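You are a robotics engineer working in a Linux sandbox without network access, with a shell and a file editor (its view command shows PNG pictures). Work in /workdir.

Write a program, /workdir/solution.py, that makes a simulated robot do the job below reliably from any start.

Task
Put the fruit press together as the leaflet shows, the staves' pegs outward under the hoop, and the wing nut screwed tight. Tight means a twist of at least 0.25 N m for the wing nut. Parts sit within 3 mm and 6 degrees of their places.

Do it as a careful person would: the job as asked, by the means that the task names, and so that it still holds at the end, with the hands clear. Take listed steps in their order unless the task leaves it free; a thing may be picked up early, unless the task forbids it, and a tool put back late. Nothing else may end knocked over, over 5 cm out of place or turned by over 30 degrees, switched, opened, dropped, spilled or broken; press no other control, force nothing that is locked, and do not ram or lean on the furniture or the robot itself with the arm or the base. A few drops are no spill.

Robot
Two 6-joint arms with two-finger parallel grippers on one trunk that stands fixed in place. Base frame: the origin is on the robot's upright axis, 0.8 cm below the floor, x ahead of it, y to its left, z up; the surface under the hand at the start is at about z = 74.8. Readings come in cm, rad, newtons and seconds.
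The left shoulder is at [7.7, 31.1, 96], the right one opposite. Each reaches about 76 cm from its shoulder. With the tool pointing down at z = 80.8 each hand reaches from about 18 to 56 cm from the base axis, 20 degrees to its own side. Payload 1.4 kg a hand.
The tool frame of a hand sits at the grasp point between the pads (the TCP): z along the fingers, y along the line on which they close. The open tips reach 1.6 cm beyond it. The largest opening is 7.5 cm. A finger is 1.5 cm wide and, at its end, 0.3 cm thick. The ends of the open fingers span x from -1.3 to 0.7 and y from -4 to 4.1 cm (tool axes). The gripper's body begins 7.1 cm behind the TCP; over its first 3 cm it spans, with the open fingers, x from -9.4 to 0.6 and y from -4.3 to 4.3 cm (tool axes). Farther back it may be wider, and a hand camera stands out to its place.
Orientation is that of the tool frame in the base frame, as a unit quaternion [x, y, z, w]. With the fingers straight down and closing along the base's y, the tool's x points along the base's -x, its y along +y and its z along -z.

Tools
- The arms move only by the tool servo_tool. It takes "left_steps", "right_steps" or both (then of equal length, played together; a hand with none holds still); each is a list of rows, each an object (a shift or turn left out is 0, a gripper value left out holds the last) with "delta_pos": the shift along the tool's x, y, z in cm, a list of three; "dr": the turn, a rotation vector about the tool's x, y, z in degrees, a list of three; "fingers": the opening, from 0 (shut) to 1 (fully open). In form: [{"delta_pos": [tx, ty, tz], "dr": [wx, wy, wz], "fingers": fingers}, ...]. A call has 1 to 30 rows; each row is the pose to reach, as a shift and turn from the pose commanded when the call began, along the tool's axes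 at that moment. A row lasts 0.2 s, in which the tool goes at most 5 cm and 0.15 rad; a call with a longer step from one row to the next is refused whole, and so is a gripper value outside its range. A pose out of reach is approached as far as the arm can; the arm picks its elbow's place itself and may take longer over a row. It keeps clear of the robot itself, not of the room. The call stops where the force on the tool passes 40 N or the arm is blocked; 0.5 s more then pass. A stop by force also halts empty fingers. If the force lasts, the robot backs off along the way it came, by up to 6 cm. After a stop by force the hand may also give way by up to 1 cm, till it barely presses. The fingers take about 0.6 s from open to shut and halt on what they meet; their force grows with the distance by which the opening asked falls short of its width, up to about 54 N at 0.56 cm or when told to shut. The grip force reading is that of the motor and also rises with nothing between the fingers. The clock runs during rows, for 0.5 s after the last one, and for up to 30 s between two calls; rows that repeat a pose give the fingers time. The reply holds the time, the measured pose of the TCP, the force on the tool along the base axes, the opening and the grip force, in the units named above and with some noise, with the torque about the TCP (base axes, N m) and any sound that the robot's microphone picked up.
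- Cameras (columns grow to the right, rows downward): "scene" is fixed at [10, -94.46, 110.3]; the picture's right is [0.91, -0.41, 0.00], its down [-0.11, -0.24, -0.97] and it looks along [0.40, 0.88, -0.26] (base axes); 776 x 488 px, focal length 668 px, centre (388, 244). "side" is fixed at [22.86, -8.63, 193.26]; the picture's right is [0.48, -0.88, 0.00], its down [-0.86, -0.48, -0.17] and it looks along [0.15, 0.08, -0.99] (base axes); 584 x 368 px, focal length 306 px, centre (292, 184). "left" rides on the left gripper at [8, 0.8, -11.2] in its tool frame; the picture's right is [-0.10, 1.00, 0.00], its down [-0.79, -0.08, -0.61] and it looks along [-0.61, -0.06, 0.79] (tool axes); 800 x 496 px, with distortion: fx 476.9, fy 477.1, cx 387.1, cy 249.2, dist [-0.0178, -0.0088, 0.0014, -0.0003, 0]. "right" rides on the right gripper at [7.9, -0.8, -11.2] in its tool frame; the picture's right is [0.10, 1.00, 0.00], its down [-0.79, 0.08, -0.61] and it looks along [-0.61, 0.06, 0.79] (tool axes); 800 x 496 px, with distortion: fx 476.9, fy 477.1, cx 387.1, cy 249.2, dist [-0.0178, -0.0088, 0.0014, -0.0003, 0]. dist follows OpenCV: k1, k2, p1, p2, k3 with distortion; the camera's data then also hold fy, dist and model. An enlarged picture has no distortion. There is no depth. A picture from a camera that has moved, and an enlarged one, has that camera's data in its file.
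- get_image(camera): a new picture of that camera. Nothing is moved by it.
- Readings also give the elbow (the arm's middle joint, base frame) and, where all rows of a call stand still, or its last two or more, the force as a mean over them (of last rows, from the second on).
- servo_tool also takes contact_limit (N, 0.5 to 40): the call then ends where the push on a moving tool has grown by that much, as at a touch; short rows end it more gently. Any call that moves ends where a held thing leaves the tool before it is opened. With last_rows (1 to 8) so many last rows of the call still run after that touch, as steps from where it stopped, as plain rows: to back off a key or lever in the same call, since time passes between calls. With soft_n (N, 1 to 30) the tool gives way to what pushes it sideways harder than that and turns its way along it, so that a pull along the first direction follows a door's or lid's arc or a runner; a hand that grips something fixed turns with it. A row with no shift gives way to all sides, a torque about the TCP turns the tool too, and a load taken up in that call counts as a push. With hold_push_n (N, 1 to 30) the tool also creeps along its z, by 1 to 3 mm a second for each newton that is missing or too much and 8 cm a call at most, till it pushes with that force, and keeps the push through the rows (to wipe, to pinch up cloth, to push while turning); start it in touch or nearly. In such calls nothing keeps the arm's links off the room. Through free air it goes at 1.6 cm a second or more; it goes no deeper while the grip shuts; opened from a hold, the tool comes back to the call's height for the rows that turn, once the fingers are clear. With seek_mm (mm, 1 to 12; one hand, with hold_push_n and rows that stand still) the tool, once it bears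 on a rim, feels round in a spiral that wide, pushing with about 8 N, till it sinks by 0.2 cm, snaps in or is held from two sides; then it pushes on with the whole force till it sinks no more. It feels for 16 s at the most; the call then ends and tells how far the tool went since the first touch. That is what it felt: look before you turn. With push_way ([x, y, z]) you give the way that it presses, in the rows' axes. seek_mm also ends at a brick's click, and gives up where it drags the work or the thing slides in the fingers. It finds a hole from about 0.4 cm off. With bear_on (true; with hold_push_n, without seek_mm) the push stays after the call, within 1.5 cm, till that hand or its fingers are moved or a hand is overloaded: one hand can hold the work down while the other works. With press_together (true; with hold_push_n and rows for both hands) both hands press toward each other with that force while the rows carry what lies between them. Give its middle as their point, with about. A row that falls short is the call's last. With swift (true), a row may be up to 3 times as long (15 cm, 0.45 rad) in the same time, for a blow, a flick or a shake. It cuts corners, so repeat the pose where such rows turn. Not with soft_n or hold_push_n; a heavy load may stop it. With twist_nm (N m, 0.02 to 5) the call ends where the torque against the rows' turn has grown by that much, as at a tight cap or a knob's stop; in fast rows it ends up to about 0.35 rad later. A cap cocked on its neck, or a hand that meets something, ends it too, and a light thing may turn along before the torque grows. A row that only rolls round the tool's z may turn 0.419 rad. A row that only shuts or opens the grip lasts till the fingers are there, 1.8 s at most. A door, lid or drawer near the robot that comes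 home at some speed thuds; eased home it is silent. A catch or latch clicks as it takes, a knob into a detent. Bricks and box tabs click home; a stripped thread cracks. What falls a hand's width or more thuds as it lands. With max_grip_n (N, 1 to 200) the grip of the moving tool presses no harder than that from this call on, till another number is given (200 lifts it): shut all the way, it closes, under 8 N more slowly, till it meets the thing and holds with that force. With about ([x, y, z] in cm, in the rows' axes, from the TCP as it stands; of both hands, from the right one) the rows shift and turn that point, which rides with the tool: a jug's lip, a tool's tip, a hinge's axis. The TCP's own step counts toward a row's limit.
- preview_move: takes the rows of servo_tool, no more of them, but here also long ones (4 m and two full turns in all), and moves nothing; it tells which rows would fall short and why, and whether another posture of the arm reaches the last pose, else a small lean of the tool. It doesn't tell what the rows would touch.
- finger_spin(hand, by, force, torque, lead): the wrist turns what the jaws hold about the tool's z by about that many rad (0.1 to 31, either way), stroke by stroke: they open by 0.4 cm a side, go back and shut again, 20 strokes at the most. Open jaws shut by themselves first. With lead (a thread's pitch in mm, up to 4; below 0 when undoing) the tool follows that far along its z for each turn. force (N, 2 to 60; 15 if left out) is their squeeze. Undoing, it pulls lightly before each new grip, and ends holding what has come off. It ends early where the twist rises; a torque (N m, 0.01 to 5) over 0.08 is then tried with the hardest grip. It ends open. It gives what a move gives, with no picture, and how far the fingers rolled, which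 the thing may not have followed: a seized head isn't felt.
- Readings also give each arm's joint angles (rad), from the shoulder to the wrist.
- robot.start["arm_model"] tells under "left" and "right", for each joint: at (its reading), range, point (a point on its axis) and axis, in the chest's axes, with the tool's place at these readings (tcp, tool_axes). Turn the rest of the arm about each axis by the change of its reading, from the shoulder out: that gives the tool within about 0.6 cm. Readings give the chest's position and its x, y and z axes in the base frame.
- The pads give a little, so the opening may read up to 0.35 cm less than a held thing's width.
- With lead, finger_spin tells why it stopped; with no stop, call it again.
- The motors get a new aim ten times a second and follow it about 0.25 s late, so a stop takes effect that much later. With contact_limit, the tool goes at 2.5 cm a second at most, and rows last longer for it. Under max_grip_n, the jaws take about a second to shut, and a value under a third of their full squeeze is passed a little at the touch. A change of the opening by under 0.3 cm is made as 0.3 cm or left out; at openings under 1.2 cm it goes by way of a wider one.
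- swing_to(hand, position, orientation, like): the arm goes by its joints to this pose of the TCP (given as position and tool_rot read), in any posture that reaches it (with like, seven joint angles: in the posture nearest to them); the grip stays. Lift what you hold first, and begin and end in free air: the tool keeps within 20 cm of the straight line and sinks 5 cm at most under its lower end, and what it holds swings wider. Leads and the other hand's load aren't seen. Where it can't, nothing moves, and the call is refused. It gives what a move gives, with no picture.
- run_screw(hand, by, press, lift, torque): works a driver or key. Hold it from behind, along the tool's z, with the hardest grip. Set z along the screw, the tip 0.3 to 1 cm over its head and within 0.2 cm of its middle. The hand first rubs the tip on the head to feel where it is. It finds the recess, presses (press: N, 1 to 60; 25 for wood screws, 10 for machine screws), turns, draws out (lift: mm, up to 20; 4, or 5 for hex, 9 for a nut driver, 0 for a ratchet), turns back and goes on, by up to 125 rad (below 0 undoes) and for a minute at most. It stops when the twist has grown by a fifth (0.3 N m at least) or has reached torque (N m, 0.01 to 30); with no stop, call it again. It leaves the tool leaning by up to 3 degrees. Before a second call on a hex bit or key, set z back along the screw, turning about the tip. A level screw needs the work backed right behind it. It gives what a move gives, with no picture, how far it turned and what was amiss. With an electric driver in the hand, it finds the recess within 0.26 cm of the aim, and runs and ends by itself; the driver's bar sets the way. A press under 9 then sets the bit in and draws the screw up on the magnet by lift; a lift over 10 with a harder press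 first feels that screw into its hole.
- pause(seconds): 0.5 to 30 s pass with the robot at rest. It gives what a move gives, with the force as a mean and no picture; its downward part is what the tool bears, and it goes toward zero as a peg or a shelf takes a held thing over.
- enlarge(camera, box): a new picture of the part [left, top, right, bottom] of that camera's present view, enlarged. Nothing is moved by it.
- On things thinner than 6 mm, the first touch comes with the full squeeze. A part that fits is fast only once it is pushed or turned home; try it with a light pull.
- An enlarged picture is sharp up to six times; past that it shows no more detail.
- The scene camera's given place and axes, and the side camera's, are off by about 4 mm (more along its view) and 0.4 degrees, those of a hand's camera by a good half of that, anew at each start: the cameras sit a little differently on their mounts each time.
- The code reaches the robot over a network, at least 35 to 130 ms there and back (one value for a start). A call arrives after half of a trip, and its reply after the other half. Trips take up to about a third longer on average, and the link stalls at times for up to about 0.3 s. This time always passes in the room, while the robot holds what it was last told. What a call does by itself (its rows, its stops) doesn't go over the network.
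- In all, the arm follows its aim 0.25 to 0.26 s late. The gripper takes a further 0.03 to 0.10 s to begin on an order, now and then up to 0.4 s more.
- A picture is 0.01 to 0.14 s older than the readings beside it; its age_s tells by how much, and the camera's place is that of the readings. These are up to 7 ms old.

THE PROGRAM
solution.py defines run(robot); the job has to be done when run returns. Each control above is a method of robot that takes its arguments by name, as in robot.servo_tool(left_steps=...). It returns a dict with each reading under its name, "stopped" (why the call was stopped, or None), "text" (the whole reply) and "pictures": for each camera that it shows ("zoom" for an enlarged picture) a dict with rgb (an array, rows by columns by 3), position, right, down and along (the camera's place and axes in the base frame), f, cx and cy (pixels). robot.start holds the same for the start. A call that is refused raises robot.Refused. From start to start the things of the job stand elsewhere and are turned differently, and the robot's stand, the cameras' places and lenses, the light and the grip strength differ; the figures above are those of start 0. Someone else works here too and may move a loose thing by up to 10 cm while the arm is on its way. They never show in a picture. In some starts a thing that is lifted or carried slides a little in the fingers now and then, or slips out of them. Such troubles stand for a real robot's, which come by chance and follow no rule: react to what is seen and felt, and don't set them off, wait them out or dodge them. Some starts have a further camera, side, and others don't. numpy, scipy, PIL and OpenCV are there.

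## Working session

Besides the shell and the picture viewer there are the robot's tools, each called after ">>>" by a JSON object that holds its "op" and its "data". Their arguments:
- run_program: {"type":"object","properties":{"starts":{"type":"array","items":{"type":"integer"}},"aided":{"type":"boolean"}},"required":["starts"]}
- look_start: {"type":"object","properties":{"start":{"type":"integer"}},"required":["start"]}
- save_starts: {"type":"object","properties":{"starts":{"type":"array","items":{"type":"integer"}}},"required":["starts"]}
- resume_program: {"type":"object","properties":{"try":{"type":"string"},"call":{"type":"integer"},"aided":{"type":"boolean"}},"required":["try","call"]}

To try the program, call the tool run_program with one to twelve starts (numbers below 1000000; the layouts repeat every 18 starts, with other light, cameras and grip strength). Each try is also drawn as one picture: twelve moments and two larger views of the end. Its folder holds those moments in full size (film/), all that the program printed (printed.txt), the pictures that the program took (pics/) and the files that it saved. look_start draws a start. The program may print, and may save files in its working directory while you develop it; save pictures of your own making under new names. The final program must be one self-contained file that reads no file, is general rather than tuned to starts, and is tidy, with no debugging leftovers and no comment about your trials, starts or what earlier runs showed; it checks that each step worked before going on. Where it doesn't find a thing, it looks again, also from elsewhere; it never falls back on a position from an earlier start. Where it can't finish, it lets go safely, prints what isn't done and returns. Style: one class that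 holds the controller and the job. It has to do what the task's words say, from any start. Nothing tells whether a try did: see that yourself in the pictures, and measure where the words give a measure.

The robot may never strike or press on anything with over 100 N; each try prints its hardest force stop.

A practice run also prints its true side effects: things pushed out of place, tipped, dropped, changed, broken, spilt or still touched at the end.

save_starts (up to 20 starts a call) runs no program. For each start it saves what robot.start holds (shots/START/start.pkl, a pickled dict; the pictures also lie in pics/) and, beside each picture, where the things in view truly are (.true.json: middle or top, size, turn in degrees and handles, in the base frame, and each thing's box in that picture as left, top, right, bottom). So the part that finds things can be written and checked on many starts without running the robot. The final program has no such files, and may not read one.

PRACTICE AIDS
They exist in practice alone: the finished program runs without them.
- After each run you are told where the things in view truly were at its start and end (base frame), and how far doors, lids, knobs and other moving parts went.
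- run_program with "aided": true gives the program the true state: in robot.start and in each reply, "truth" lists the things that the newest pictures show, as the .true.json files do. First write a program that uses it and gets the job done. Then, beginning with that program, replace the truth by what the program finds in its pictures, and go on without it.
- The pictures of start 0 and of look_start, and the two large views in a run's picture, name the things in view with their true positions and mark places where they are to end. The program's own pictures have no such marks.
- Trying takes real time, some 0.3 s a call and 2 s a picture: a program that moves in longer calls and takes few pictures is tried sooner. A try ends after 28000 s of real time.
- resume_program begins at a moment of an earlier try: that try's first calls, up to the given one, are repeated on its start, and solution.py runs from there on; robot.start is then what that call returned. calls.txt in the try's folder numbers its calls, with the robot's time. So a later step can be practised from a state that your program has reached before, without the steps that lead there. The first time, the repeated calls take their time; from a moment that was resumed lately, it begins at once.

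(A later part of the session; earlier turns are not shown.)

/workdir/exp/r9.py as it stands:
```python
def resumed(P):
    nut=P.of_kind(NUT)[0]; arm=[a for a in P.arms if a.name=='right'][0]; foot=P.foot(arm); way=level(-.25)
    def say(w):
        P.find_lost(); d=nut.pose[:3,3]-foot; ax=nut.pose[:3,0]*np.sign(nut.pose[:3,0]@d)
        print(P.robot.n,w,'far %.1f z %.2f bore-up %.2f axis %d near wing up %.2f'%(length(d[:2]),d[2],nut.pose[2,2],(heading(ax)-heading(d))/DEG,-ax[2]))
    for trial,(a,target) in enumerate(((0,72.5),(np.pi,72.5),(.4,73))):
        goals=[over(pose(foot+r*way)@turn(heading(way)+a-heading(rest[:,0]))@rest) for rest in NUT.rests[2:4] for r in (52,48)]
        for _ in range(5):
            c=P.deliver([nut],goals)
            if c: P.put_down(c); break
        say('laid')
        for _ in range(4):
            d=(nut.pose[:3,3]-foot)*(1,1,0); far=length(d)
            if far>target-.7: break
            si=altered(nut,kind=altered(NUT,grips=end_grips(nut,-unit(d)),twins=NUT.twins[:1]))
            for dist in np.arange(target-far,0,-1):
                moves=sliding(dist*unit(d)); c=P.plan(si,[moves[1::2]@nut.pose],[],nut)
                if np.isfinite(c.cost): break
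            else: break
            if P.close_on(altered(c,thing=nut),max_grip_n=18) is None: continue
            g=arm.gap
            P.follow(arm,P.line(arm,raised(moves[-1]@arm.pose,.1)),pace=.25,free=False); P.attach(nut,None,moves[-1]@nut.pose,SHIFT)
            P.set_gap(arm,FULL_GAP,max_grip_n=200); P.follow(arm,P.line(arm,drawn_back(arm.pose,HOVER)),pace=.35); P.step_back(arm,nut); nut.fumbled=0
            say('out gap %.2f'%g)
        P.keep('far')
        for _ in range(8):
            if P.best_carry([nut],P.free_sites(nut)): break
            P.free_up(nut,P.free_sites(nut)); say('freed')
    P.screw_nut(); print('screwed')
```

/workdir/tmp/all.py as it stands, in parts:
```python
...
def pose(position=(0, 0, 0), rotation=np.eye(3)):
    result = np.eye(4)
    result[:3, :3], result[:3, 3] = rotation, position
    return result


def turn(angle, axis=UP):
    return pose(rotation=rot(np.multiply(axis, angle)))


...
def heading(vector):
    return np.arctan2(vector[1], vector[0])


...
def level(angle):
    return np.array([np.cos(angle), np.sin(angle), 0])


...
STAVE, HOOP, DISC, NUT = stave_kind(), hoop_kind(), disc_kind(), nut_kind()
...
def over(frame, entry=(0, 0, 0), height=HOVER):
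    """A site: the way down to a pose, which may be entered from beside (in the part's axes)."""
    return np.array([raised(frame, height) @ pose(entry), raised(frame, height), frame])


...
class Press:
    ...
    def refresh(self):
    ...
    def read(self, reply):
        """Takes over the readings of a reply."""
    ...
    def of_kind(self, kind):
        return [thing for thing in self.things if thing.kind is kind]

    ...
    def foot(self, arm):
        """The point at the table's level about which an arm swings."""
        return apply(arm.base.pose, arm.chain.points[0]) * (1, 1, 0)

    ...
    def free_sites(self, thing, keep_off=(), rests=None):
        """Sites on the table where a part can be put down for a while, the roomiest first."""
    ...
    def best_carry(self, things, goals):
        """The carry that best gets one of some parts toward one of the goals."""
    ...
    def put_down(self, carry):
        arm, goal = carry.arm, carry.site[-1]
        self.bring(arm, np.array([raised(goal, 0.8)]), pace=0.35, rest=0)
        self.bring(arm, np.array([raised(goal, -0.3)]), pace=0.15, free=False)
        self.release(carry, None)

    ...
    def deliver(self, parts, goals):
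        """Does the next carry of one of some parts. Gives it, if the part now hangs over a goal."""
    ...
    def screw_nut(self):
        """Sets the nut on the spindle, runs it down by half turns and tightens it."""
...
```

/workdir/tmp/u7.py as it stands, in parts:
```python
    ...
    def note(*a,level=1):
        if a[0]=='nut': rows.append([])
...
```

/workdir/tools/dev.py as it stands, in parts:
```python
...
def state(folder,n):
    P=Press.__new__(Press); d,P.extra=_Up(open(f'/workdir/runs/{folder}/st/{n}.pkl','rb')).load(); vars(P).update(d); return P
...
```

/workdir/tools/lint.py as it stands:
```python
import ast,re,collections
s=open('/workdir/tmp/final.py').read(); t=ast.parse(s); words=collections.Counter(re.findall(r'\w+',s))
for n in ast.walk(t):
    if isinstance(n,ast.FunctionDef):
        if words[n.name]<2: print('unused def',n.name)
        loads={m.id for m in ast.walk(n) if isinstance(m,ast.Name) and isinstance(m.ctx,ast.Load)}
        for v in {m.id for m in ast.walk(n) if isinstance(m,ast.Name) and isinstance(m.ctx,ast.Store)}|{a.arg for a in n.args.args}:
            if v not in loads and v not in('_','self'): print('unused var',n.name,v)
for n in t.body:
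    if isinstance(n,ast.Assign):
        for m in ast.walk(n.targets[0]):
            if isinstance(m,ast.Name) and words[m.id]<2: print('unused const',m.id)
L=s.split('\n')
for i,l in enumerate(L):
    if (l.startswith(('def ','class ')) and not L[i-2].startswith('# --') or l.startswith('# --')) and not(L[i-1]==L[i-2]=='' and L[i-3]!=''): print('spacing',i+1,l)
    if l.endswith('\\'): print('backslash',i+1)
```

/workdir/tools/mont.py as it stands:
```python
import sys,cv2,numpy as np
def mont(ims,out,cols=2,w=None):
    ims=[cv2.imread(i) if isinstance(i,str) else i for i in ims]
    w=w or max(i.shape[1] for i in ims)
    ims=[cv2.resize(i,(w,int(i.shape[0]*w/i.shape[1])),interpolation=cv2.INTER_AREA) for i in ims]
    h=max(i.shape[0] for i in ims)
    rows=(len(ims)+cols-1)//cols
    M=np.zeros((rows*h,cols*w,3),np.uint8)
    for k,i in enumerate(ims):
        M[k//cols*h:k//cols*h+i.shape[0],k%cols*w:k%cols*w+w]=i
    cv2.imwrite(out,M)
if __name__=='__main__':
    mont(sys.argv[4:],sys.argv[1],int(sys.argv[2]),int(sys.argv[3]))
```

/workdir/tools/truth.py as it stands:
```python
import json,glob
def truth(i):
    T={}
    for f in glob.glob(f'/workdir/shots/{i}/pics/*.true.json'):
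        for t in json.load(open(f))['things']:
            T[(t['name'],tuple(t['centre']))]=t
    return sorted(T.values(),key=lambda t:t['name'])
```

>>> {"op": "resume_program", "data": {"try": "072_start322", "call": 677}}

```text
start 322: the program ran to its end; ended at 1992 s after 446 calls; force stops 0; side effects: none; picture: runs/086_start322/film.png
truly, at the start (base frame, cm): press pan middle [50.6, -6.3, 81.1], turned -85.0 degrees; oak stave middle [33.3, 40.4, 78.6], turned -80.0 degrees; oak stave middle [31.7, 13.9, 78.6], turned 15.0 degrees; oak stave middle [29.9, 22.4, 78.6], turned 115.0 degrees; oak stave middle [34.3, -0.3, 78.6], turned -137.0 degrees; oak stave middle [40.8, 32.4, 79.0], turned -85.0 degrees; oak stave middle [58.5, 8.6, 78.6], turned 106.0 degrees; oak stave middle [44.7, 6.9, 78.6], turned 0.0 degrees; oak stave middle [32.0, 5.8, 78.6], turned -35.0 degrees; steel hoop middle [65.9, 25.5, 74.4], turned 90.0 degrees; half plate middle [37.1, -25.8, 75.5], turned 174.0 degrees; beech block middle [48.1, -22.3, 75.6], turned -152.0 degrees; half plate middle [44.9, -48.8, 75.5], turned 133.0 degrees; beech block middle [63.8, -33.4, 75.6], turned -178.0 degrees; drilled block middle [44.5, -35.1, 75.4], turned -9.0 degrees; iron disc middle [56.7, -21.6, 74.2], turned 13.0 degrees
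truly, at the end (base frame, cm): press pan middle [37.7, -7.8, 81.1], turned -95.0 degrees; oak stave middle [34.9, -3.0, 81.6], turned -140.0 degrees; oak stave middle [43.0, -12.7, 81.6], turned 39.0 degrees; oak stave middle [39.6, -1.6, 81.6], turned 174.0 degrees; oak stave middle [43.8, -4.0, 81.6], turned 130.0 degrees; oak stave middle [32.8, -7.4, 81.6], turned -95.0 degrees; oak stave middle [38.5, -14.1, 81.6], turned -5.0 degrees; oak stave middle [34.2, -11.9, 81.6], turned -50.0 degrees; oak stave middle [45.2, -8.5, 81.6], turned 85.0 degrees; steel hoop middle [38.9, -7.8, 84.6], turned -95.0 degrees; half plate middle [41.6, -8.1, 78.4], turned -95.0 degrees; beech block middle [39.2, -6.0, 80.0], turned 84.0 degrees; half plate middle [36.6, -7.6, 78.4], turned 85.0 degrees; beech block middle [38.9, -9.8, 80.0], turned -95.0 degrees; drilled block middle [38.9, -7.9, 83.8], turned 85.0 degrees; iron disc middle [38.9, -7.9, 86.2], turned -17.0 degrees
resumed [array([-0.01,  0.01,  0.01]), array([-0.03, -0.01,  0.  ])]
[1079|677|0] tow wing nut 12.3 [('r', [58.0, -40.0], 17, 5.922439898374204), ('r', [47.0, -38.0], 17, 5.922439
[1107|687|1] LOOK FOR wing nut [ 47. -39.   0.] 0
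[1116|695|10] nudge wing nut [-2.5 -0.9  0.   0.  -0.  -1.3] [-0.23  1.2   0.8   1.16  1.57  0.28]
[1146|702|11] LOOK FOR wing nut [ 46. -39.   0.] 0
[1155|710|20] nudge wing nut [-2.6  0.6  0.   0.   0.   1.3] [-0.11  1.06  1.09  1.02  1.57 -0.69]
[1182|717|21] LOOK FOR wing nut [ 45. -38.   0.] 0
725 laid far 41.4 z 1.51 bore-up 1.00 axis -24 near wing up 0.00
[1224|735|31] LOOK FOR wing nut [ 77. -44.   0.] 0
743 out gap 1.01 far 73.0 z 1.43 bore-up 1.00 axis 0 near wing up 0.00
[1234|743|40] tow wing nut 10.3 [('r', [77.0, -43.0], 56, 1.1499343148173509), ('r', [66.0, -41.0], 56, 1.1499
[1264|754|41] LOOK FOR wing nut [ 67. -41.   0.] 0
763 freed far 62.8 z 1.49 bore-up 1.00 axis 0 near wing up 0.00
[1275|763|50] tow wing nut 6.6 [('r', [67.0, -41.0], 34, 1.149913335815718), ('r', [56.0, -39.0], 34, 1.149913
[1302|771|51] LOOK FOR wing nut [ 56. -39.   0.] 0
[1311|779|60] tow wing nut 6.4 [('r', [56.0, -39.0], 42, 1.1499317190463287), ('r', [46.0, -37.0], 42, 1.14993
[1338|788|61] LOOK FOR wing nut [ 46. -37.   0.] 0
[1347|796|70] nudge wing nut [-0.7  2.   0.   0.   0.   1. ] [-0.2   1.04  1.11  1.    1.57  0.  ]
[1376|803|71] LOOK FOR wing nut [ 45. -35.   0.] 0
811 laid far 40.4 z 1.49 bore-up 1.00 axis 83 near wing up 0.00
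[1385|811|80] nudge wing nut [-2.  -0.5  0.   0.   0.   1. ] [ 0.02  0.81  1.57  0.78  1.57 -1.37]
[1419|820|81] LOOK FOR wing nut [ 43. -37.   0.] 0
[1428|828|90] nudge wing nut [ 0.1  1.5  0.  -0.  -0.   0.7] [-0.28  0.68  1.84  0.27  1.41  0.15]
[1458|836|91] LOOK FOR wing nut [ 45. -34.   0.] 0
[1467|844|100] nudge wing nut [ 0.3 -2.1  0.  -0.   0.  -1. ] [ 0.07  0.66  1.91  0.24  1.76 -0.56]
[1497|851|101] LOOK FOR wing nut [ 45. -37.   0.] 0
859 laid far 40.6 z 1.48 bore-up 1.00 axis -36 near wing up 0.00
[1542|872|111] LOOK FOR wing nut [ 78. -41.   0.] 0
880 out gap 0.88 far 74.3 z 1.49 bore-up 1.00 axis -10 near wing up -0.00
[1550|880|120] tow wing nut 12.6 [('r', [79.0, -39.0], 56, 1.1939367819792537), ('r', [68.0, -38.0], 56, 1.193
[1582|892|121] LOOK FOR wing nut [ 68. -37.   0.] 0
900 freed far 63.9 z 1.49 bore-up 1.00 axis 0 near wing up -0.00
[1991|1123|192] nut [  0.01  -0.01  14.69   0.18   0.35 159.2 ] True
screwed
[1991|1123|192] END real 1144 cpu 80
```

```bash
cd /workdir && python3 - <<'E'
s=open('exp/r9.py').read()
s=s.replace("""        for _ in range(5):
            c=P.deliver([nut],goals)
            if c: P.put_down(c); break
        say('laid')
""","""        for gs in ([P.free_sites(nut,rests=NUT.rests[2:4])] if abs(nut.pose[2,2])>.5 else [])+[goals]:
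            for _ in range(3):
                if not P.best_carry([nut],gs): print('no carry'); return
                c=P.deliver([nut],gs)
                if c: P.put_down(c); break
            say('laid')
""").replace("(52,48)","(52,48,42)").replace("    P.screw_nut(); print('screwed')\n","").replace("    def say(w):","    note=P.note; P.note=lambda *a,level=1: note(*a,level=level or int('LOOK' in str(a[0])))\n    def say(w):").replace("(.4,73))","(.4,72.5))")
open('exp/r9.py','w').write(s)
E
cat > tmp/w3.py <<'E'
from dev import *
P=state('072_start322',677); P.note=lambda *a,**k:None
nut=P.of_kind(NUT)[0]; arm=[a for a in P.arms if a.name=='right'][0]; foot=P.foot(arm); way=level(-.25)
c=P.best_carry([nut],P.free_sites(nut,rests=NUT.rests[2:4])); print(c.text); nut.local=c.site[-1]; P.refresh()
for a in (0,np.pi,.4):
    goals=[over(pose(foot+r*way)@turn(heading(way)+a-heading(rest[:,0]))@rest) for rest in NUT.rests[2:4] for r in (52,48,42)]
    c=P.best_carry([nut],goals); print(c and c.text)
E
./py tmp/w3.py; ./res 072_start322 677 exp/r9.py
```

```text
2777 linesTraceback (most recent call last):
  File "/workdir/tmp/w3.py", line 4, in <module>
    c=P.best_carry([nut],P.free_sites(nut,rests=NUT.rests[2:4])); print(c.text); nut.local=c.site[-1]; P.refresh()
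                                                                        ^^^^^^
AttributeError: 'NoneType' object has no attribute 'text'
```

```bash
cd /workdir && sed -i 's/P.free_sites(nut,rests=NUT.rests\[2:4\])/P.free_sites(nut,rests=[raised(turn(s*78*DEG,X),h) for h in (2.6,3.4) for s in (1,-1)])/' tmp/w3.py exp/r9.py && sed -i 's/nut.local=c.site\[-1\];/print(c.site[-1].round(2)); nut.local=pose(c.site[-1][:3,3]*(1,1,0))@turn(heading(c.site[-1][:,0]))@NUT.rests[2];/' tmp/w3.py && ./py tmp/w3.py; ./res 072_start322 677 exp/r9.py
```

```text
[('r', [58.0, -40.0], 40, 2.8), ('r', [41.0, -43.0], 66, 2.8)]
[[ -0.87  -0.1    0.49  40.8 ]
 [  0.5   -0.18   0.85 -43.2 ]
 [  0.     0.98   0.21   3.4 ]
 [  0.     0.     0.     1.  ]]
[('r', [41.0, -43.0], 3, 2.3), ('r', [56.0, -43.0], 18, 2.3)]
[('r', [41.0, -43.0], 13, 2.3), ('r', [56.0, -43.0], 13, 2.3)]
[('r', [41.0, -43.0], 3, 2.3), ('r', [56.0, -43.0], 18, 2.3)]
2777 lines
```

>>> {"op": "resume_program", "data": {"try": "072_start322", "call": 677}}

```text
start 322: the program ran to its end; ended at 1468 s after 202 calls; force stops 0; side effects: none; picture: runs/087_start322/film.png
truly, at the start (base frame, cm): press pan middle [50.6, -6.3, 81.1], turned -85.0 degrees; oak stave middle [33.3, 40.4, 78.6], turned -80.0 degrees; oak stave middle [31.7, 13.9, 78.6], turned 15.0 degrees; oak stave middle [29.9, 22.4, 78.6], turned 115.0 degrees; oak stave middle [34.3, -0.3, 78.6], turned -137.0 degrees; oak stave middle [40.8, 32.4, 79.0], turned -85.0 degrees; oak stave middle [58.5, 8.6, 78.6], turned 106.0 degrees; oak stave middle [44.7, 6.9, 78.6], turned 0.0 degrees; oak stave middle [32.0, 5.8, 78.6], turned -35.0 degrees; steel hoop middle [65.9, 25.5, 74.4], turned 90.0 degrees; half plate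 middle [37.1, -25.8, 75.5], turned 174.0 degrees; beech block middle [48.1, -22.3, 75.6], turned -152.0 degrees; half plate middle [44.9, -48.8, 75.5], turned 133.0 degrees; beech block middle [63.8, -33.4, 75.6], turned -178.0 degrees; drilled block middle [44.5, -35.1, 75.4], turned -9.0 degrees; iron disc middle [56.7, -21.6, 74.2], turned 13.0 degrees
truly, at the end (base frame, cm): press pan middle [37.7, -7.8, 81.1], turned -95.0 degrees; oak stave middle [34.9, -3.1, 81.6], turned -140.0 degrees; oak stave middle [43.0, -12.8, 81.7], turned 40.0 degrees; oak stave middle [39.6, -1.7, 81.6], turned 175.0 degrees; oak stave middle [43.8, -3.9, 81.6], turned 130.0 degrees; oak stave middle [32.8, -7.4, 81.6], turned -95.0 degrees; oak stave middle [38.5, -14.2, 81.6], turned -5.0 degrees; oak stave middle [34.2, -11.9, 81.6], turned -50.0 degrees; oak stave middle [45.3, -8.5, 81.6], turned 85.0 degrees; steel hoop middle [39.0, -7.9, 84.6], turned -95.0 degrees; beech block middle [39.2, -6.0, 80.0], turned 84.0 degrees; half plate middle [36.6, -7.6, 78.4], turned 85.0 degrees; beech block middle [38.9, -9.8, 80.0], turned -95.0 degrees; drilled block middle [38.9, -7.9, 83.8], turned 85.0 degrees; iron disc middle [38.9, -7.9, 86.2], turned -17.0 degrees; wing nut middle [65.7, -45.9, 75.1], turned -1.0 degrees
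resumed [array([-0.01,  0.01,  0.01]), array([-0.03, -0.01,  0.  ])]
703 laid far 38.5 z 1.39 bore-up 0.05 axis -27 near wing up 0.22
718 laid far 51.7 z 1.70 bore-up -0.00 axis 0 near wing up -0.14
737 out gap 1.51 far 72.5 z 1.27 bore-up -0.02 axis 13 near wing up -0.21
[1188|737|27] tow wing nut 15.6 [('r', [76.0, -48.0], 53, 1.5031444018239242), ('r', [65.0, -45.0], 53, 1.5031
755 freed far 61.8 z 1.34 bore-up 0.02 axis 14 near wing up -0.22
771 laid far 52.4 z 1.81 bore-up 0.01 axis 0 near wing up 0.23
790 out gap 1.53 far 72.6 z 1.35 bore-up -0.01 axis 14 near wing up 0.22
[1293|790|52] tow wing nut 10.5 [('r', [76.0, -47.0], 57, 1.5222687031716688), ('r', [65.0, -44.0], 57, 1.5222
810 freed far 62.2 z 1.37 bore-up 0.01 axis 14 near wing up 0.22
844 laid far 51.8 z 1.70 bore-up -0.01 axis 22 near wing up -0.16
863 out gap 1.51 far 72.7 z 1.31 bore-up -0.02 axis 13 near wing up -0.21
[1430|863|81] tow wing nut 16.1 [('r', [76.0, -48.0], 53, 1.4793101293725677), ('r', [65.0, -45.0], 53, 1.4793
879 freed far 62.0 z 1.38 bore-up 0.02 axis 14 near wing up -0.22
[1467|879|91] END real 357 cpu 48
```

```bash
cd /workdir && cp -r src old/src_c16b && ./res && ./build final && diff tmp/final.py solution.py; cp tmp/final.py tmp/final_c16a.py; cp solution.py tmp/final.py && python3 tools/lint.py; grep -n -E "DEV|self\.note|self\.keep|self\.trace|open\(|truth|pickle" solution.py; awk 'length>101' solution.py | wc -l
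```

```text
2746 lines
2613 lines
1018d1017
<     ahead, aside, height = points[points[:, 2] > points[:, 2].max() - 1].T
1020,1026c1019,1028
<     slants = np.arange(0.3, 1.3, 0.02)
<     for depth, slant, roll in itertools.product((1.5, 2.2, 3), slants, (0, -0.4, 0.4)):
<         wide, narrow = (aside[ahead < ahead.min() + depth - less] for less in (0, 0.7))
<         pad = ahead.min() + depth - 0.7, wide.min() + np.ptp(wide) / 2, height.max() - 0.25
<         tools.append(frame @ pose(pad) @ turn(np.pi - slant, Y) @ turn(roll) @ pose(-PAD))
<         gaps.append(np.ptp(wide))
<         costs.append(6 * abs(roll) + 3 - depth if gaps[-1] < min(np.ptp(narrow) + 1, 6) else np.inf)
---
>     for layer, depth in itertools.product((1, 2), (1.5, 2.2, 3)):
>         ahead, aside, height = points[points[:, 2] > points[:, 2].max() - layer].T
>         end, tip = (ahead < ahead.min() + depth - less for less in (0, 0.7))
>         gap, top = np.ptp(aside[end]), min(height[end].max() + 0.4, height.max())
>         pad = ahead.min() + depth - 0.7, aside[end].min() + gap / 2, top - 0.25
>         cost = 1 + 2 * layer - depth if gap < min(np.ptp(aside[tip]) + 1, 6) else np.inf
>         for slant, roll in itertools.product(np.arange(0.3, 1.3, 0.02), (0, -0.4, 0.4)):
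>             tools.append(frame @ pose(pad) @ turn(np.pi - slant, Y) @ turn(roll) @ pose(-PAD))
>             gaps.append(gap)
>             costs.append(cost + 6 * abs(roll))
unused def __init__
0
```

>>> {"op": "run_program", "data": {"starts": [351,352,353,354,355,356,357,358,359,360,361,362]}}

```text
start 351: the program ran to its end; ended at 1460 s after 917 calls; force stops 0; side effects: none; picture: runs/088_start351/film.png
truly, at the start (base frame, cm): press pan middle [47.6, -7.5, 81.4], turned -82.0 degrees; oak stave middle [27.6, 2.1, 78.9], turned 81.0 degrees; oak stave middle [56.0, 7.6, 78.9], turned -1.0 degrees; oak stave middle [57.5, 18.6, 78.9], turned 90.0 degrees; oak stave middle [47.9, 15.2, 78.9], turned 88.0 degrees; oak stave middle [40.2, 43.4, 78.9], turned -146.0 degrees; oak stave middle [25.0, 36.6, 78.9], turned -161.0 degrees; oak stave middle [26.7, 8.4, 78.9], turned 37.0 degrees; oak stave middle [41.0, 37.8, 78.9], turned -36.0 degrees; steel hoop middle [54.0, 33.9, 74.7], turned 101.0 degrees; half plate middle [31.4, -28.4, 75.8], turned 107.0 degrees; beech block middle [40.1, -30.8, 75.9], turned 170.0 degrees; half plate middle [43.3, -50.5, 75.8], turned -45.0 degrees; beech block middle [29.1, -10.6, 75.9], turned -161.0 degrees; drilled block middle [51.4, -24.3, 75.7], turned 180.0 degrees; iron disc middle [56.9, -33.3, 74.5], turned 15.0 degrees
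truly, at the end (base frame, cm): press pan middle [37.1, -11.9, 81.4], turned -95.0 degrees; oak stave middle [44.6, -12.5, 81.9], turned 85.0 degrees; oak stave middle [33.5, -16.0, 81.9], turned -50.0 degrees; oak stave middle [32.1, -11.4, 81.9], turned -95.0 degrees; oak stave middle [37.8, -18.2, 81.9], turned -5.0 degrees; oak stave middle [39.0, -5.7, 81.9], turned 176.0 degrees; oak stave middle [34.4, -7.1, 81.9], turned -141.0 degrees; oak stave middle [43.2, -8.0, 81.9], turned 130.0 degrees; oak stave middle [42.4, -16.8, 81.9], turned 40.0 degrees; steel hoop middle [38.3, -12.0, 84.9], turned 84.0 degrees; half plate middle [36.0, -11.7, 78.7], turned 85.0 degrees; beech block middle [38.7, -10.0, 80.3], turned 84.0 degrees; half plate middle [40.9, -12.2, 78.7], turned -95.0 degrees; beech block middle [38.2, -13.9, 80.3], turned 85.0 degrees; drilled block middle [38.4, -11.9, 84.1], turned -95.0 degrees; iron disc middle [38.3, -12.0, 86.5], turned 92.0 degrees
The press is put together and tight.

start 352: the program ran to its end; ended at 1376 s after 879 calls; force stops 0; side effects: none; picture: runs/088_start352/film.png
truly, at the start (base frame, cm): press pan middle [34.2, -2.6, 81.5], turned -177.0 degrees; oak stave middle [28.2, 44.9, 79.0], turned 176.0 degrees; oak stave middle [45.2, 44.3, 79.0], turned 104.0 degrees; oak stave middle [47.4, 5.9, 79.0], turned -52.0 degrees; oak stave middle [24.1, 24.8, 79.0], turned 8.0 degrees; oak stave middle [37.5, 49.9, 79.0], turned 98.0 degrees; oak stave middle [60.2, 7.3, 79.0], turned -53.0 degrees; oak stave middle [25.1, 37.5, 79.0], turned 72.0 degrees; oak stave middle [21.2, 30.1, 79.0], turned -128.0 degrees; steel hoop middle [50.9, 22.8, 74.8], turned -102.0 degrees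; half plate middle [33.8, -28.8, 75.8], turned -33.0 degrees; beech block middle [54.9, -15.3, 76.0], turned -20.0 degrees; half plate middle [33.5, -42.5, 75.8], turned -40.0 degrees; beech block middle [54.5, -5.8, 76.0], turned -53.0 degrees; drilled block middle [41.0, -18.5, 75.8], turned 19.0 degrees; iron disc middle [52.6, -30.8, 74.6], turned -91.0 degrees
truly, at the end (base frame, cm): press pan middle [34.2, -2.6, 81.5], turned -177.0 degrees; oak stave middle [40.5, -3.5, 82.0], turned 95.0 degrees; oak stave middle [38.5, 0.8, 82.0], turned 138.0 degrees; oak stave middle [34.7, -10.2, 82.0], turned 3.0 degrees; oak stave middle [39.0, -8.1, 82.0], turned 48.0 degrees; oak stave middle [28.0, -4.2, 82.0], turned -87.0 degrees; oak stave middle [29.6, 0.4, 82.0], turned -132.0 degrees; oak stave middle [30.1, -8.6, 82.0], turned -42.0 degrees; oak stave middle [34.0, 2.4, 82.0], turned -177.0 degrees; steel hoop middle [34.2, -3.9, 84.9], turned 4.0 degrees; half plate middle [34.3, -1.4, 78.8], turned 3.0 degrees; beech block middle [36.3, -3.9, 80.4], turned 3.0 degrees; half plate middle [34.4, -6.3, 78.8], turned -177.0 degrees; beech block middle [32.4, -3.9, 80.4], turned 3.0 degrees; drilled block middle [34.3, -3.9, 84.1], turned 3.0 degrees; iron disc middle [34.3, -3.9, 86.5], turned -89.0 degrees
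The press is put together and tight.

start 353: the program ran to its end; ended at 1406 s after 898 calls; force stops 0; side effects: none; picture: runs/088_start353/film.png
truly, at the start (base frame, cm): press pan middle [47.1, -8.6, 81.2], turned -11.0 degrees; oak stave middle [28.4, 40.1, 78.7], turned 54.0 degrees; oak stave middle [67.3, 4.6, 78.7], turned -93.0 degrees; oak stave middle [31.0, 7.0, 78.7], turned -38.0 degrees; oak stave middle [49.6, 46.0, 78.7], turned -85.0 degrees; oak stave middle [44.0, 42.9, 78.7], turned 109.0 degrees; oak stave middle [27.6, 33.0, 78.7], turned -44.0 degrees; oak stave middle [36.6, 49.0, 78.7], turned 166.0 degrees; oak stave middle [62.4, 0.6, 78.7], turned 122.0 degrees; steel hoop middle [57.3, 26.5, 74.5], turned -179.0 degrees; half plate middle [45.2, -32.2, 75.5], turned 3.0 degrees; beech block middle [70.4, -9.4, 75.7], turned 153.0 degrees; half plate middle [34.1, -36.0, 75.5], turned 91.0 degrees; beech block middle [43.8, -54.6, 75.7], turned -100.0 degrees; drilled block middle [72.6, -25.5, 75.5], turned 89.0 degrees; iron disc middle [66.3, -44.9, 74.3], turned -149.0 degrees
truly, at the end (base frame, cm): press pan middle [36.7, -6.9, 81.2], turned -14.0 degrees; oak stave middle [31.6, -8.9, 81.7], turned -59.0 degrees; oak stave middle [31.0, -4.1, 81.7], turned -104.0 degrees; oak stave middle [42.3, -2.3, 81.7], turned 121.0 degrees; oak stave middle [43.2, -7.1, 81.7], turned 77.0 degrees; oak stave middle [33.7, -0.3, 81.7], turned -148.0 degrees; oak stave middle [35.5, -11.7, 81.7], turned -14.0 degrees; oak stave middle [38.5, 0.5, 81.7], turned 167.0 degrees; oak stave middle [40.3, -11.0, 81.7], turned 31.0 degrees; steel hoop middle [37.1, -5.7, 84.6], turned 167.0 degrees;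 half plate middle [37.6, -3.2, 78.5], turned -14.0 degrees; beech block middle [35.2, -5.2, 80.1], turned 166.0 degrees; half plate middle [36.3, -8.1, 78.5], turned 166.0 degrees; beech block middle [38.9, -6.0, 80.1], turned -13.0 degrees; drilled block middle [37.0, -5.6, 83.9], turned -14.0 degrees; iron disc middle [37.0, -5.5, 86.3], turned -127.0 degrees
The press is put together and tight.

start 354: the program ran to its end; ended at 1315 s after 890 calls; force stops 0; side effects: none; picture: runs/088_start354/film.png
truly, at the start (base frame, cm): press pan middle [38.9, -9.4, 80.5], turned -2.0 degrees; oak stave middle [26.5, 21.7, 78.0], turned 148.0 degrees; oak stave middle [40.3, 41.7, 78.0], turned -52.0 degrees; oak stave middle [54.7, 35.9, 78.0], turned 131.0 degrees; oak stave middle [47.5, 5.4, 78.0], turned 162.0 degrees; oak stave middle [25.8, 7.3, 78.0], turned 69.0 degrees; oak stave middle [31.9, 40.1, 78.0], turned 104.0 degrees; oak stave middle [56.2, 3.6, 78.0], turned 129.0 degrees; oak stave middle [65.5, 0.3, 78.0], turned -5.0 degrees; steel hoop middle [55.2, 17.2, 73.8], turned 5.0 degrees; half plate middle [31.5, -30.8, 74.9], turned 56.0 degrees; beech block middle [48.6, -46.9, 75.0], turned 2.0 degrees; half plate middle [40.6, -50.0, 74.9], turned -85.0 degrees; beech block middle [35.1, -40.3, 75.0], turned 70.0 degrees; drilled block middle [47.2, -30.0, 74.8], turned 86.0 degrees; iron disc middle [56.6, -54.7, 73.6], turned 67.0 degrees
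truly, at the end (base frame, cm): press pan middle [39.0, -9.5, 80.5], turned -1.0 degrees; oak stave middle [34.6, -3.6, 81.0], turned -136.0 degrees; oak stave middle [34.5, -12.5, 81.0], turned -47.0 degrees; oak stave middle [43.3, -12.7, 81.0], turned 43.0 degrees; oak stave middle [39.1, -1.9, 81.0], turned 179.0 degrees; oak stave middle [43.6, -3.8, 81.0], turned 134.0 degrees; oak stave middle [38.9, -14.4, 81.0], turned -1.0 degrees; oak stave middle [45.3, -8.3, 81.0], turned 89.0 degrees; oak stave middle [32.8, -8.0, 81.0], turned -91.0 degrees; steel hoop middle [38.9, -8.2, 84.0], turned -2.0 degrees; half plate middle [39.0, -10.7, 77.8], turned 178.0 degrees; beech block middle [37.2, -8.0, 79.4], turned 179.0 degrees; half plate middle [39.1, -5.7, 77.8], turned -1.0 degrees; beech block middle [40.9, -8.2, 79.4], turned 179.0 degrees; drilled block middle [39.0, -8.2, 83.2], turned -1.0 degrees; iron disc middle [39.0, -8.2, 85.6], turned 124.0 degrees
The press is put together and tight.

start 355: the program ran to its end; ended at 1422 s after 904 calls; force stops 0; side effects: none; picture: runs/088_start355/film.png
truly, at the start (base frame, cm): press pan middle [49.5, 9.2, 81.4], turned -87.0 degrees; oak stave middle [28.6, 31.7, 78.9], turned 177.0 degrees; oak stave middle [46.4, 31.4, 78.9], turned -55.0 degrees; oak stave middle [39.3, 22.6, 78.9], turned -85.0 degrees; oak stave middle [34.4, 9.6, 78.9], turned 28.0 degrees; oak stave middle [56.4, 25.2, 78.9], turned -92.0 degrees; oak stave middle [49.9, 22.9, 78.9], turned -53.0 degrees; oak stave middle [45.3, 48.5, 78.9], turned 75.0 degrees; oak stave middle [27.4, 37.3, 78.9], turned -70.0 degrees; steel hoop middle [64.5, 42.9, 74.7], turned 52.0 degrees; half plate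 middle [34.0, -1.2, 75.7], turned 77.0 degrees; beech block middle [67.1, -9.1, 75.9], turned -147.0 degrees; half plate middle [70.0, -31.3, 75.7], turned -42.0 degrees; beech block middle [37.7, -13.7, 75.9], turned 58.0 degrees; drilled block middle [39.0, -29.4, 75.7], turned -79.0 degrees; iron disc middle [46.5, -17.9, 74.5], turned 5.0 degrees
truly, at the end (base frame, cm): press pan middle [38.6, 9.1, 81.4], turned -88.0 degrees; oak stave middle [46.2, 9.3, 81.9], turned 92.0 degrees; oak stave middle [35.6, 4.5, 81.9], turned -43.0 degrees; oak stave middle [39.7, 15.5, 81.9], turned -178.0 degrees; oak stave middle [40.2, 2.9, 81.9], turned 2.0 degrees; oak stave middle [35.3, 13.4, 81.9], turned -133.0 degrees; oak stave middle [44.5, 4.8, 81.9], turned 47.0 degrees; oak stave middle [33.7, 8.9, 81.9], turned -88.0 degrees; oak stave middle [44.2, 13.8, 81.9], turned 137.0 degrees; steel hoop middle [40.0, 9.2, 84.9], turned -88.0 degrees; half plate middle [37.4, 9.0, 78.7], turned 92.0 degrees; beech block middle [39.9, 11.0, 80.3], turned 92.0 degrees; half plate middle [42.5, 9.1, 78.7], turned -88.0 degrees; beech block middle [40.0, 7.1, 80.3], turned 93.0 degrees; drilled block middle [40.0, 9.1, 84.1], turned 91.0 degrees; iron disc middle [40.0, 9.2, 86.5], turned 69.0 degrees
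The press is put together and tight.

start 356: the program ran to its end; ended at 1383 s after 888 calls; force stops 0; side effects: none; picture: runs/088_start356/film.png
truly, at the start (base frame, cm): press pan middle [42.1, 5.0, 82.3], turned 100.0 degrees; oak stave middle [33.5, 49.0, 79.8], turned 178.0 degrees; oak stave middle [40.3, 19.3, 79.8], turned 51.0 degrees; oak stave middle [39.3, 50.9, 79.8], turned 63.0 degrees; oak stave middle [24.7, 18.8, 79.8], turned -25.0 degrees; oak stave middle [23.0, 39.0, 79.8], turned -89.0 degrees; oak stave middle [35.6, 35.9, 80.2], turned -83.0 degrees; oak stave middle [58.1, 7.2, 79.8], turned -8.0 degrees; oak stave middle [27.4, 48.6, 79.8], turned -166.0 degrees; steel hoop middle [50.2, 37.2, 75.6], turned 95.0 degrees; half plate middle [34.0, -19.1, 76.6], turned 95.0 degrees; beech block middle [59.2, -24.4, 76.8], turned -12.0 degrees; half plate middle [48.7, -28.7, 76.6], turned -31.0 degrees; beech block middle [55.8, -38.2, 76.8], turned -113.0 degrees; drilled block middle [45.1, -41.4, 76.6], turned 29.0 degrees; iron disc middle [59.6, -12.1, 75.4], turned -99.0 degrees
truly, at the end (base frame, cm): press pan middle [38.3, 3.6, 82.3], turned 102.0 degrees; oak stave middle [43.2, 4.6, 82.8], turned 102.0 degrees; oak stave middle [33.6, -2.0, 82.8], turned -33.0 degrees; oak stave middle [38.3, -2.8, 82.8], turned 12.0 degrees; oak stave middle [42.3, -0.1, 82.8], turned 57.0 degrees; oak stave middle [35.8, 9.4, 82.8], turned -168.0 degrees; oak stave middle [30.9, 2.1, 82.8], turned -78.0 degrees; oak stave middle [31.8, 6.7, 82.8], turned -124.0 degrees; oak stave middle [40.5, 8.6, 82.8], turned 147.0 degrees; steel hoop middle [37.0, 3.3, 85.7], turned 102.0 degrees; half plate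 middle [34.6, 2.8, 79.6], turned 102.0 degrees; beech block middle [37.4, 1.4, 81.2], turned 102.0 degrees; half plate middle [39.5, 3.8, 79.6], turned -78.0 degrees; beech block middle [36.7, 5.3, 81.2], turned 102.0 degrees; drilled block middle [37.0, 3.3, 85.0], turned 102.0 degrees; iron disc middle [37.0, 3.4, 87.4], turned -26.0 degrees
The press is put together and tight.

start 357: the program ran to its end; ended at 1442 s after 907 calls; force stops 0; side effects: none; picture: runs/088_start357/film.png
truly, at the start (base frame, cm): press pan middle [54.5, -0.3, 81.7], turned -159.0 degrees; oak stave middle [27.0, 43.3, 79.2], turned 80.0 degrees; oak stave middle [30.2, 17.0, 79.2], turned 173.0 degrees; oak stave middle [32.8, 4.4, 79.2], turned -18.0 degrees; oak stave middle [33.6, -7.7, 79.2], turned -79.0 degrees; oak stave middle [46.5, 50.4, 79.2], turned 164.0 degrees; oak stave middle [34.6, 46.3, 79.2], turned -143.0 degrees; oak stave middle [48.8, 44.6, 79.2], turned -168.0 degrees; oak stave middle [34.7, 11.3, 79.2], turned 8.0 degrees; steel hoop middle [59.9, 27.8, 75.0], turned -72.0 degrees; half plate middle [45.8, -21.1, 76.0], turned 131.0 degrees; beech block middle [34.0, -18.1, 76.2], turned 23.0 degrees; half plate middle [34.1, -36.7, 76.0], turned -103.0 degrees; beech block middle [43.4, -33.3, 76.2], turned 138.0 degrees; drilled block middle [65.0, -40.7, 76.0], turned -162.0 degrees; iron disc middle [65.2, -29.7, 74.8], turned -17.0 degrees
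truly, at the end (base frame, cm): press pan middle [38.4, -2.1, 81.7], turned -139.0 degrees; oak stave middle [38.8, -9.4, 82.2], turned -4.0 degrees; oak stave middle [32.9, -2.6, 82.2], turned -94.0 degrees; oak stave middle [34.4, -7.2, 82.2], turned -49.0 degrees; oak stave middle [39.7, 3.2, 82.2], turned 175.0 degrees; oak stave middle [43.3, -7.8, 82.2], turned 41.0 degrees; oak stave middle [35.1, 1.7, 82.2], turned -139.0 degrees; oak stave middle [43.9, 1.0, 82.3], turned 131.0 degrees; oak stave middle [45.4, -3.5, 82.2], turned 86.0 degrees; steel hoop middle [39.1, -3.2, 85.2], turned 41.0 degrees; beech block middle [37.9, -4.3, 80.6], turned -139.0 degrees; half plate middle [41.0, -5.0, 79.0], turned -139.0 degrees; beech block middle [40.7, -1.7, 80.6], turned 41.0 degrees; drilled block middle [39.3, -3.0, 84.4], turned -139.0 degrees; iron disc middle [39.3, -3.0, 86.8], turned 41.0 degrees; wing nut middle [39.2, -3.1, 88.9], turned 51.0 degrees
The press is put together and tight.

start 358: the program ran to its end; ended at 1396 s after 899 calls; force stops 0; side effects: none; picture: runs/088_start358/film.png
truly, at the start (base frame, cm): press pan middle [50.6, -6.2, 80.9], turned -85.0 degrees; oak stave middle [33.3, 40.4, 78.4], turned -80.0 degrees; oak stave middle [31.7, 13.9, 78.4], turned 15.0 degrees; oak stave middle [29.9, 22.4, 78.4], turned 115.0 degrees; oak stave middle [34.3, -0.3, 78.4], turned -137.0 degrees; oak stave middle [40.8, 32.4, 78.8], turned -85.0 degrees; oak stave middle [58.5, 8.6, 78.4], turned 106.0 degrees; oak stave middle [44.7, 6.9, 78.4], turned 0.0 degrees; oak stave middle [32.0, 5.8, 78.4], turned -35.0 degrees; steel hoop middle [65.9, 25.5, 74.2], turned 90.0 degrees; half plate middle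 [37.1, -25.8, 75.2], turned 174.0 degrees; beech block middle [48.1, -22.2, 75.4], turned -152.0 degrees; half plate middle [44.9, -48.8, 75.2], turned 133.0 degrees; beech block middle [63.8, -33.4, 75.4], turned -178.0 degrees; drilled block middle [44.5, -35.1, 75.2], turned -9.0 degrees; iron disc middle [56.7, -21.6, 74.0], turned 13.0 degrees
truly, at the end (base frame, cm): press pan middle [38.7, -8.2, 80.9], turned -103.0 degrees; oak stave middle [33.8, -7.1, 81.4], turned -103.0 degrees; oak stave middle [43.2, -13.8, 81.4], turned 31.0 degrees; oak stave middle [41.3, -2.3, 81.4], turned 167.0 degrees; oak stave middle [45.3, -5.2, 81.4], turned 122.0 degrees; oak stave middle [38.5, -14.6, 81.4], turned -12.0 degrees; oak stave middle [36.5, -3.0, 81.4], turned -148.0 degrees; oak stave middle [34.6, -11.8, 81.4], turned -58.0 degrees; oak stave middle [46.1, -9.9, 81.4], turned 77.0 degrees; steel hoop middle [39.9, -8.4, 84.4], turned -103.0 degrees; half plate middle [42.4, -9.0, 78.2], turned -103.0 degrees; beech block middle [40.4, -6.5, 79.8], turned 76.0 degrees; half plate middle [37.5, -7.9, 78.2], turned 77.0 degrees; beech block middle [39.5, -10.3, 79.8], turned -103.0 degrees; drilled block middle [39.9, -8.4, 83.6], turned 77.0 degrees; iron disc middle [39.9, -8.6, 86.0], turned -37.0 degrees
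The press is put together and tight.

start 359: the program ran to its end; ended at 1604 s after 963 calls; force stops 0; side effects: none; picture: runs/088_start359/film.png
truly, at the start (base frame, cm): press pan middle [49.0, 15.9, 82.1], turned -85.0 degrees; oak stave middle [30.9, 55.5, 79.6], turned -123.0 degrees; oak stave middle [38.8, 59.1, 79.6], turned -147.0 degrees; oak stave middle [29.3, 35.2, 79.6], turned 137.0 degrees; oak stave middle [26.8, 41.7, 79.6], turned -39.0 degrees; oak stave middle [50.5, 36.0, 79.6], turned 158.0 degrees; oak stave middle [48.0, 53.0, 79.6], turned -77.0 degrees; oak stave middle [49.9, 45.6, 79.6], turned -45.0 degrees; oak stave middle [30.4, 16.2, 79.6], turned 3.0 degrees; steel hoop middle [63.8, 47.3, 75.4], turned 113.0 degrees; half plate middle [50.7, -15.9, 76.5], turned 81.0 degrees; beech block middle [44.0, -0.3, 76.6], turned -175.0 degrees; half plate middle [40.6, -19.4, 76.5], turned 95.0 degrees; beech block middle [55.5, 0.6, 76.6], turned -107.0 degrees; drilled block middle [66.7, -9.3, 76.4], turned 99.0 degrees; iron disc middle [74.5, -30.8, 75.2], turned -167.0 degrees
truly, at the end (base frame, cm): press pan middle [39.1, 16.2, 82.1], turned -66.0 degrees; oak stave middle [34.5, 14.2, 82.6], turned -66.0 degrees; oak stave middle [37.7, 22.6, 82.6], turned -156.0 degrees; oak stave middle [42.6, 22.6, 82.6], turned 159.0 degrees; oak stave middle [38.0, 10.9, 82.6], turned -21.0 degrees; oak stave middle [46.0, 19.3, 82.6], turned 114.0 degrees; oak stave middle [34.4, 19.0, 82.6], turned -111.0 degrees; oak stave middle [42.8, 11.0, 82.6], turned 25.0 degrees; oak stave middle [46.1, 14.5, 82.6], turned 69.0 degrees; steel hoop middle [40.2, 16.8, 85.6], turned -66.0 degrees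; half plate middle [42.6, 17.8, 79.4], turned -66.0 degrees; beech block middle [41.2, 14.9, 81.0], turned -66.0 degrees; half plate middle [38.1, 15.6, 79.4], turned 114.0 degrees; beech block middle [39.4, 18.5, 81.0], turned -66.0 degrees; drilled block middle [40.2, 16.6, 84.8], turned -66.0 degrees; iron disc middle [40.4, 16.7, 87.2], turned -58.0 degrees
The press is put together and tight.

start 360: the program ran to its end; ended at 1581 s after 989 calls; force stops 0; side effects: none; picture: runs/088_start360/film.png
truly, at the start (base frame, cm): press pan middle [45.4, -2.7, 81.8], turned 3.0 degrees; oak stave middle [47.9, 25.9, 79.3], turned -79.0 degrees; oak stave middle [32.5, 25.3, 79.3], turned -13.0 degrees; oak stave middle [67.3, 15.9, 79.3], turned 139.0 degrees; oak stave middle [56.7, 14.4, 79.3], turned 73.0 degrees; oak stave middle [31.4, 13.0, 79.3], turned -87.0 degrees; oak stave middle [43.1, 31.0, 79.7], turned -87.0 degrees; oak stave middle [34.9, 47.2, 79.3], turned -78.0 degrees; oak stave middle [44.2, 46.2, 79.3], turned -19.0 degrees; steel hoop middle [71.3, 30.6, 75.1], turned -83.0 degrees; half plate middle [38.7, -21.2, 76.1], turned 130.0 degrees; beech block middle [77.1, -32.5, 76.3], turned 91.0 degrees; half plate middle [34.0, -38.0, 76.1], turned 112.0 degrees; beech block middle [46.3, -34.9, 76.3], turned 174.0 degrees; drilled block middle [51.2, -22.6, 76.1], turned 41.0 degrees; iron disc middle [64.3, -45.9, 74.9], turned 90.0 degrees
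truly, at the end (base frame, cm): press pan middle [39.3, -10.8, 81.8], turned -20.0 degrees; oak stave middle [45.6, -11.7, 82.3], turned 71.0 degrees; oak stave middle [34.0, -12.3, 82.3], turned -65.0 degrees; oak stave middle [33.7, -7.5, 82.3], turned -110.0 degrees; oak stave middle [42.3, -15.3, 82.3], turned 26.0 degrees; oak stave middle [41.8, -3.7, 82.3], turned 161.0 degrees; oak stave middle [37.0, -3.9, 82.3], turned -155.0 degrees; oak stave middle [45.4, -6.9, 82.3], turned 115.0 degrees; oak stave middle [37.6, -15.5, 82.3], turned -20.0 degrees; steel hoop middle [39.7, -9.6, 85.2], turned -19.0 degrees; half plate middle [38.9, -11.9, 79.1], turned 160.0 degrees; beech block middle [37.9, -8.9, 80.7], turned 160.0 degrees; half plate middle [40.6, -7.3, 79.1], turned -19.0 degrees; beech block middle [41.6, -10.2, 80.7], turned 160.0 degrees; drilled block middle [39.7, -9.7, 84.5], turned -20.0 degrees; iron disc middle [39.8, -9.6, 86.9], turned 108.0 degrees
The press is put together and tight.

start 361: the program ran to its end; ended at 1599 s after 994 calls; force stops 0; side effects: none; picture: runs/088_start361/film.png
truly, at the start (base frame, cm): press pan middle [52.9, -8.0, 81.9], turned -95.0 degrees; oak stave middle [44.1, 41.5, 79.4], turned -118.0 degrees; oak stave middle [35.9, 8.7, 79.4], turned 140.0 degrees; oak stave middle [51.2, 26.6, 79.4], turned -92.0 degrees; oak stave middle [36.6, -13.3, 79.4], turned 0.0 degrees; oak stave middle [52.4, 14.7, 79.4], turned -47.0 degrees; oak stave middle [41.2, 33.1, 79.4], turned -14.0 degrees; oak stave middle [49.1, 35.8, 79.4], turned 125.0 degrees; oak stave middle [37.8, -0.4, 79.4], turned -115.0 degrees; steel hoop middle [69.6, 18.5, 75.2], turned 71.0 degrees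; half plate middle [42.2, -46.0, 76.2], turned -81.0 degrees; beech block middle [63.2, -60.7, 76.4], turned 25.0 degrees; half plate middle [56.5, -45.9, 76.2], turned -83.0 degrees; beech block middle [47.5, -36.1, 76.4], turned -115.0 degrees; drilled block middle [69.2, -46.7, 76.2], turned -82.0 degrees; iron disc middle [48.7, -27.0, 75.0], turned 97.0 degrees
truly, at the end (base frame, cm): press pan middle [42.0, -13.5, 81.9], turned -128.0 degrees; oak stave middle [43.8, -20.5, 82.4], turned 7.0 degrees; oak stave middle [46.9, -9.4, 82.4], turned 142.0 degrees; oak stave middle [36.7, -15.1, 82.4], turned -83.0 degrees; oak stave middle [48.0, -18.1, 82.4], turned 52.0 degrees; oak stave middle [39.1, -19.3, 82.4], turned -38.0 degrees; oak stave middle [42.3, -8.0, 82.4], turned -173.0 degrees; oak stave middle [38.1, -10.4, 82.4], turned -128.0 degrees; oak stave middle [49.2, -13.5, 82.4], turned 97.0 degrees; steel hoop middle [43.0, -14.3, 85.4], turned 52.0 degrees; half plate middle [45.0, -15.7, 79.2], turned -128.0 degrees; beech block middle [41.7, -15.8, 80.8], turned 52.0 degrees; half plate middle [41.1, -12.7, 79.2], turned 52.0 degrees; beech block middle [44.2, -12.7, 80.8], turned -128.0 degrees; drilled block middle [43.1, -14.2, 84.6], turned 52.0 degrees; iron disc middle [43.1, -14.3, 87.0], turned -91.0 degrees
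The press is put together and tight.

start 362: the program ran to its end; ended at 1416 s after 924 calls; force stops 0; side effects: none; picture: runs/088_start362/film.png
truly, at the start (base frame, cm): press pan middle [44.9, -10.8, 81.9], turned -92.0 degrees; oak stave middle [47.5, 6.6, 79.4], turned -147.0 degrees; oak stave middle [26.2, 30.8, 79.4], turned -123.0 degrees; oak stave middle [33.6, 38.2, 79.4], turned 146.0 degrees; oak stave middle [29.9, -9.2, 79.4], turned 25.0 degrees; oak stave middle [28.0, 20.0, 79.4], turned 51.0 degrees; oak stave middle [46.6, 36.9, 79.4], turned -79.0 degrees; oak stave middle [29.7, 2.3, 79.4], turned -152.0 degrees; oak stave middle [58.0, 9.1, 79.4], turned 26.0 degrees; steel hoop middle [57.5, 24.3, 75.2], turned -86.0 degrees; half plate middle [29.9, -40.8, 76.2], turned -22.0 degrees; beech block middle [52.7, -46.6, 76.4], turned 84.0 degrees; half plate middle [30.2, -55.2, 76.2], turned 106.0 degrees; beech block middle [59.7, -18.3, 76.4], turned -23.0 degrees; drilled block middle [41.2, -54.6, 76.2], turned -34.0 degrees; iron disc middle [43.4, -30.4, 75.0], turned 128.0 degrees
truly, at the end (base frame, cm): press pan middle [38.7, -9.2, 81.9], turned -90.0 degrees; oak stave middle [40.0, -2.9, 82.4], turned 180.0 degrees; oak stave middle [35.5, -4.7, 82.4], turned -135.0 degrees; oak stave middle [40.0, -15.3, 82.4], turned 0.0 degrees; oak stave middle [46.3, -9.3, 82.4], turned 90.0 degrees; oak stave middle [44.4, -13.7, 82.4], turned 44.0 degrees; oak stave middle [35.5, -13.6, 82.4], turned -46.0 degrees; oak stave middle [44.5, -4.8, 82.4], turned 134.0 degrees; oak stave middle [33.8, -9.2, 82.4], turned -90.0 degrees; steel hoop middle [40.0, -9.1, 85.3], turned -90.0 degrees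; half plate middle [37.6, -9.2, 79.2], turned 89.0 degrees; beech block middle [40.1, -7.3, 80.8], turned 89.0 degrees; half plate middle [42.7, -9.2, 79.2], turned -91.0 degrees; beech block middle [40.1, -11.1, 80.8], turned -91.0 degrees; drilled block middle [39.9, -9.2, 84.6], turned 90.0 degrees; iron disc middle [39.9, -9.3, 87.0], turned -157.0 degrees
The press is put together and tight.
```

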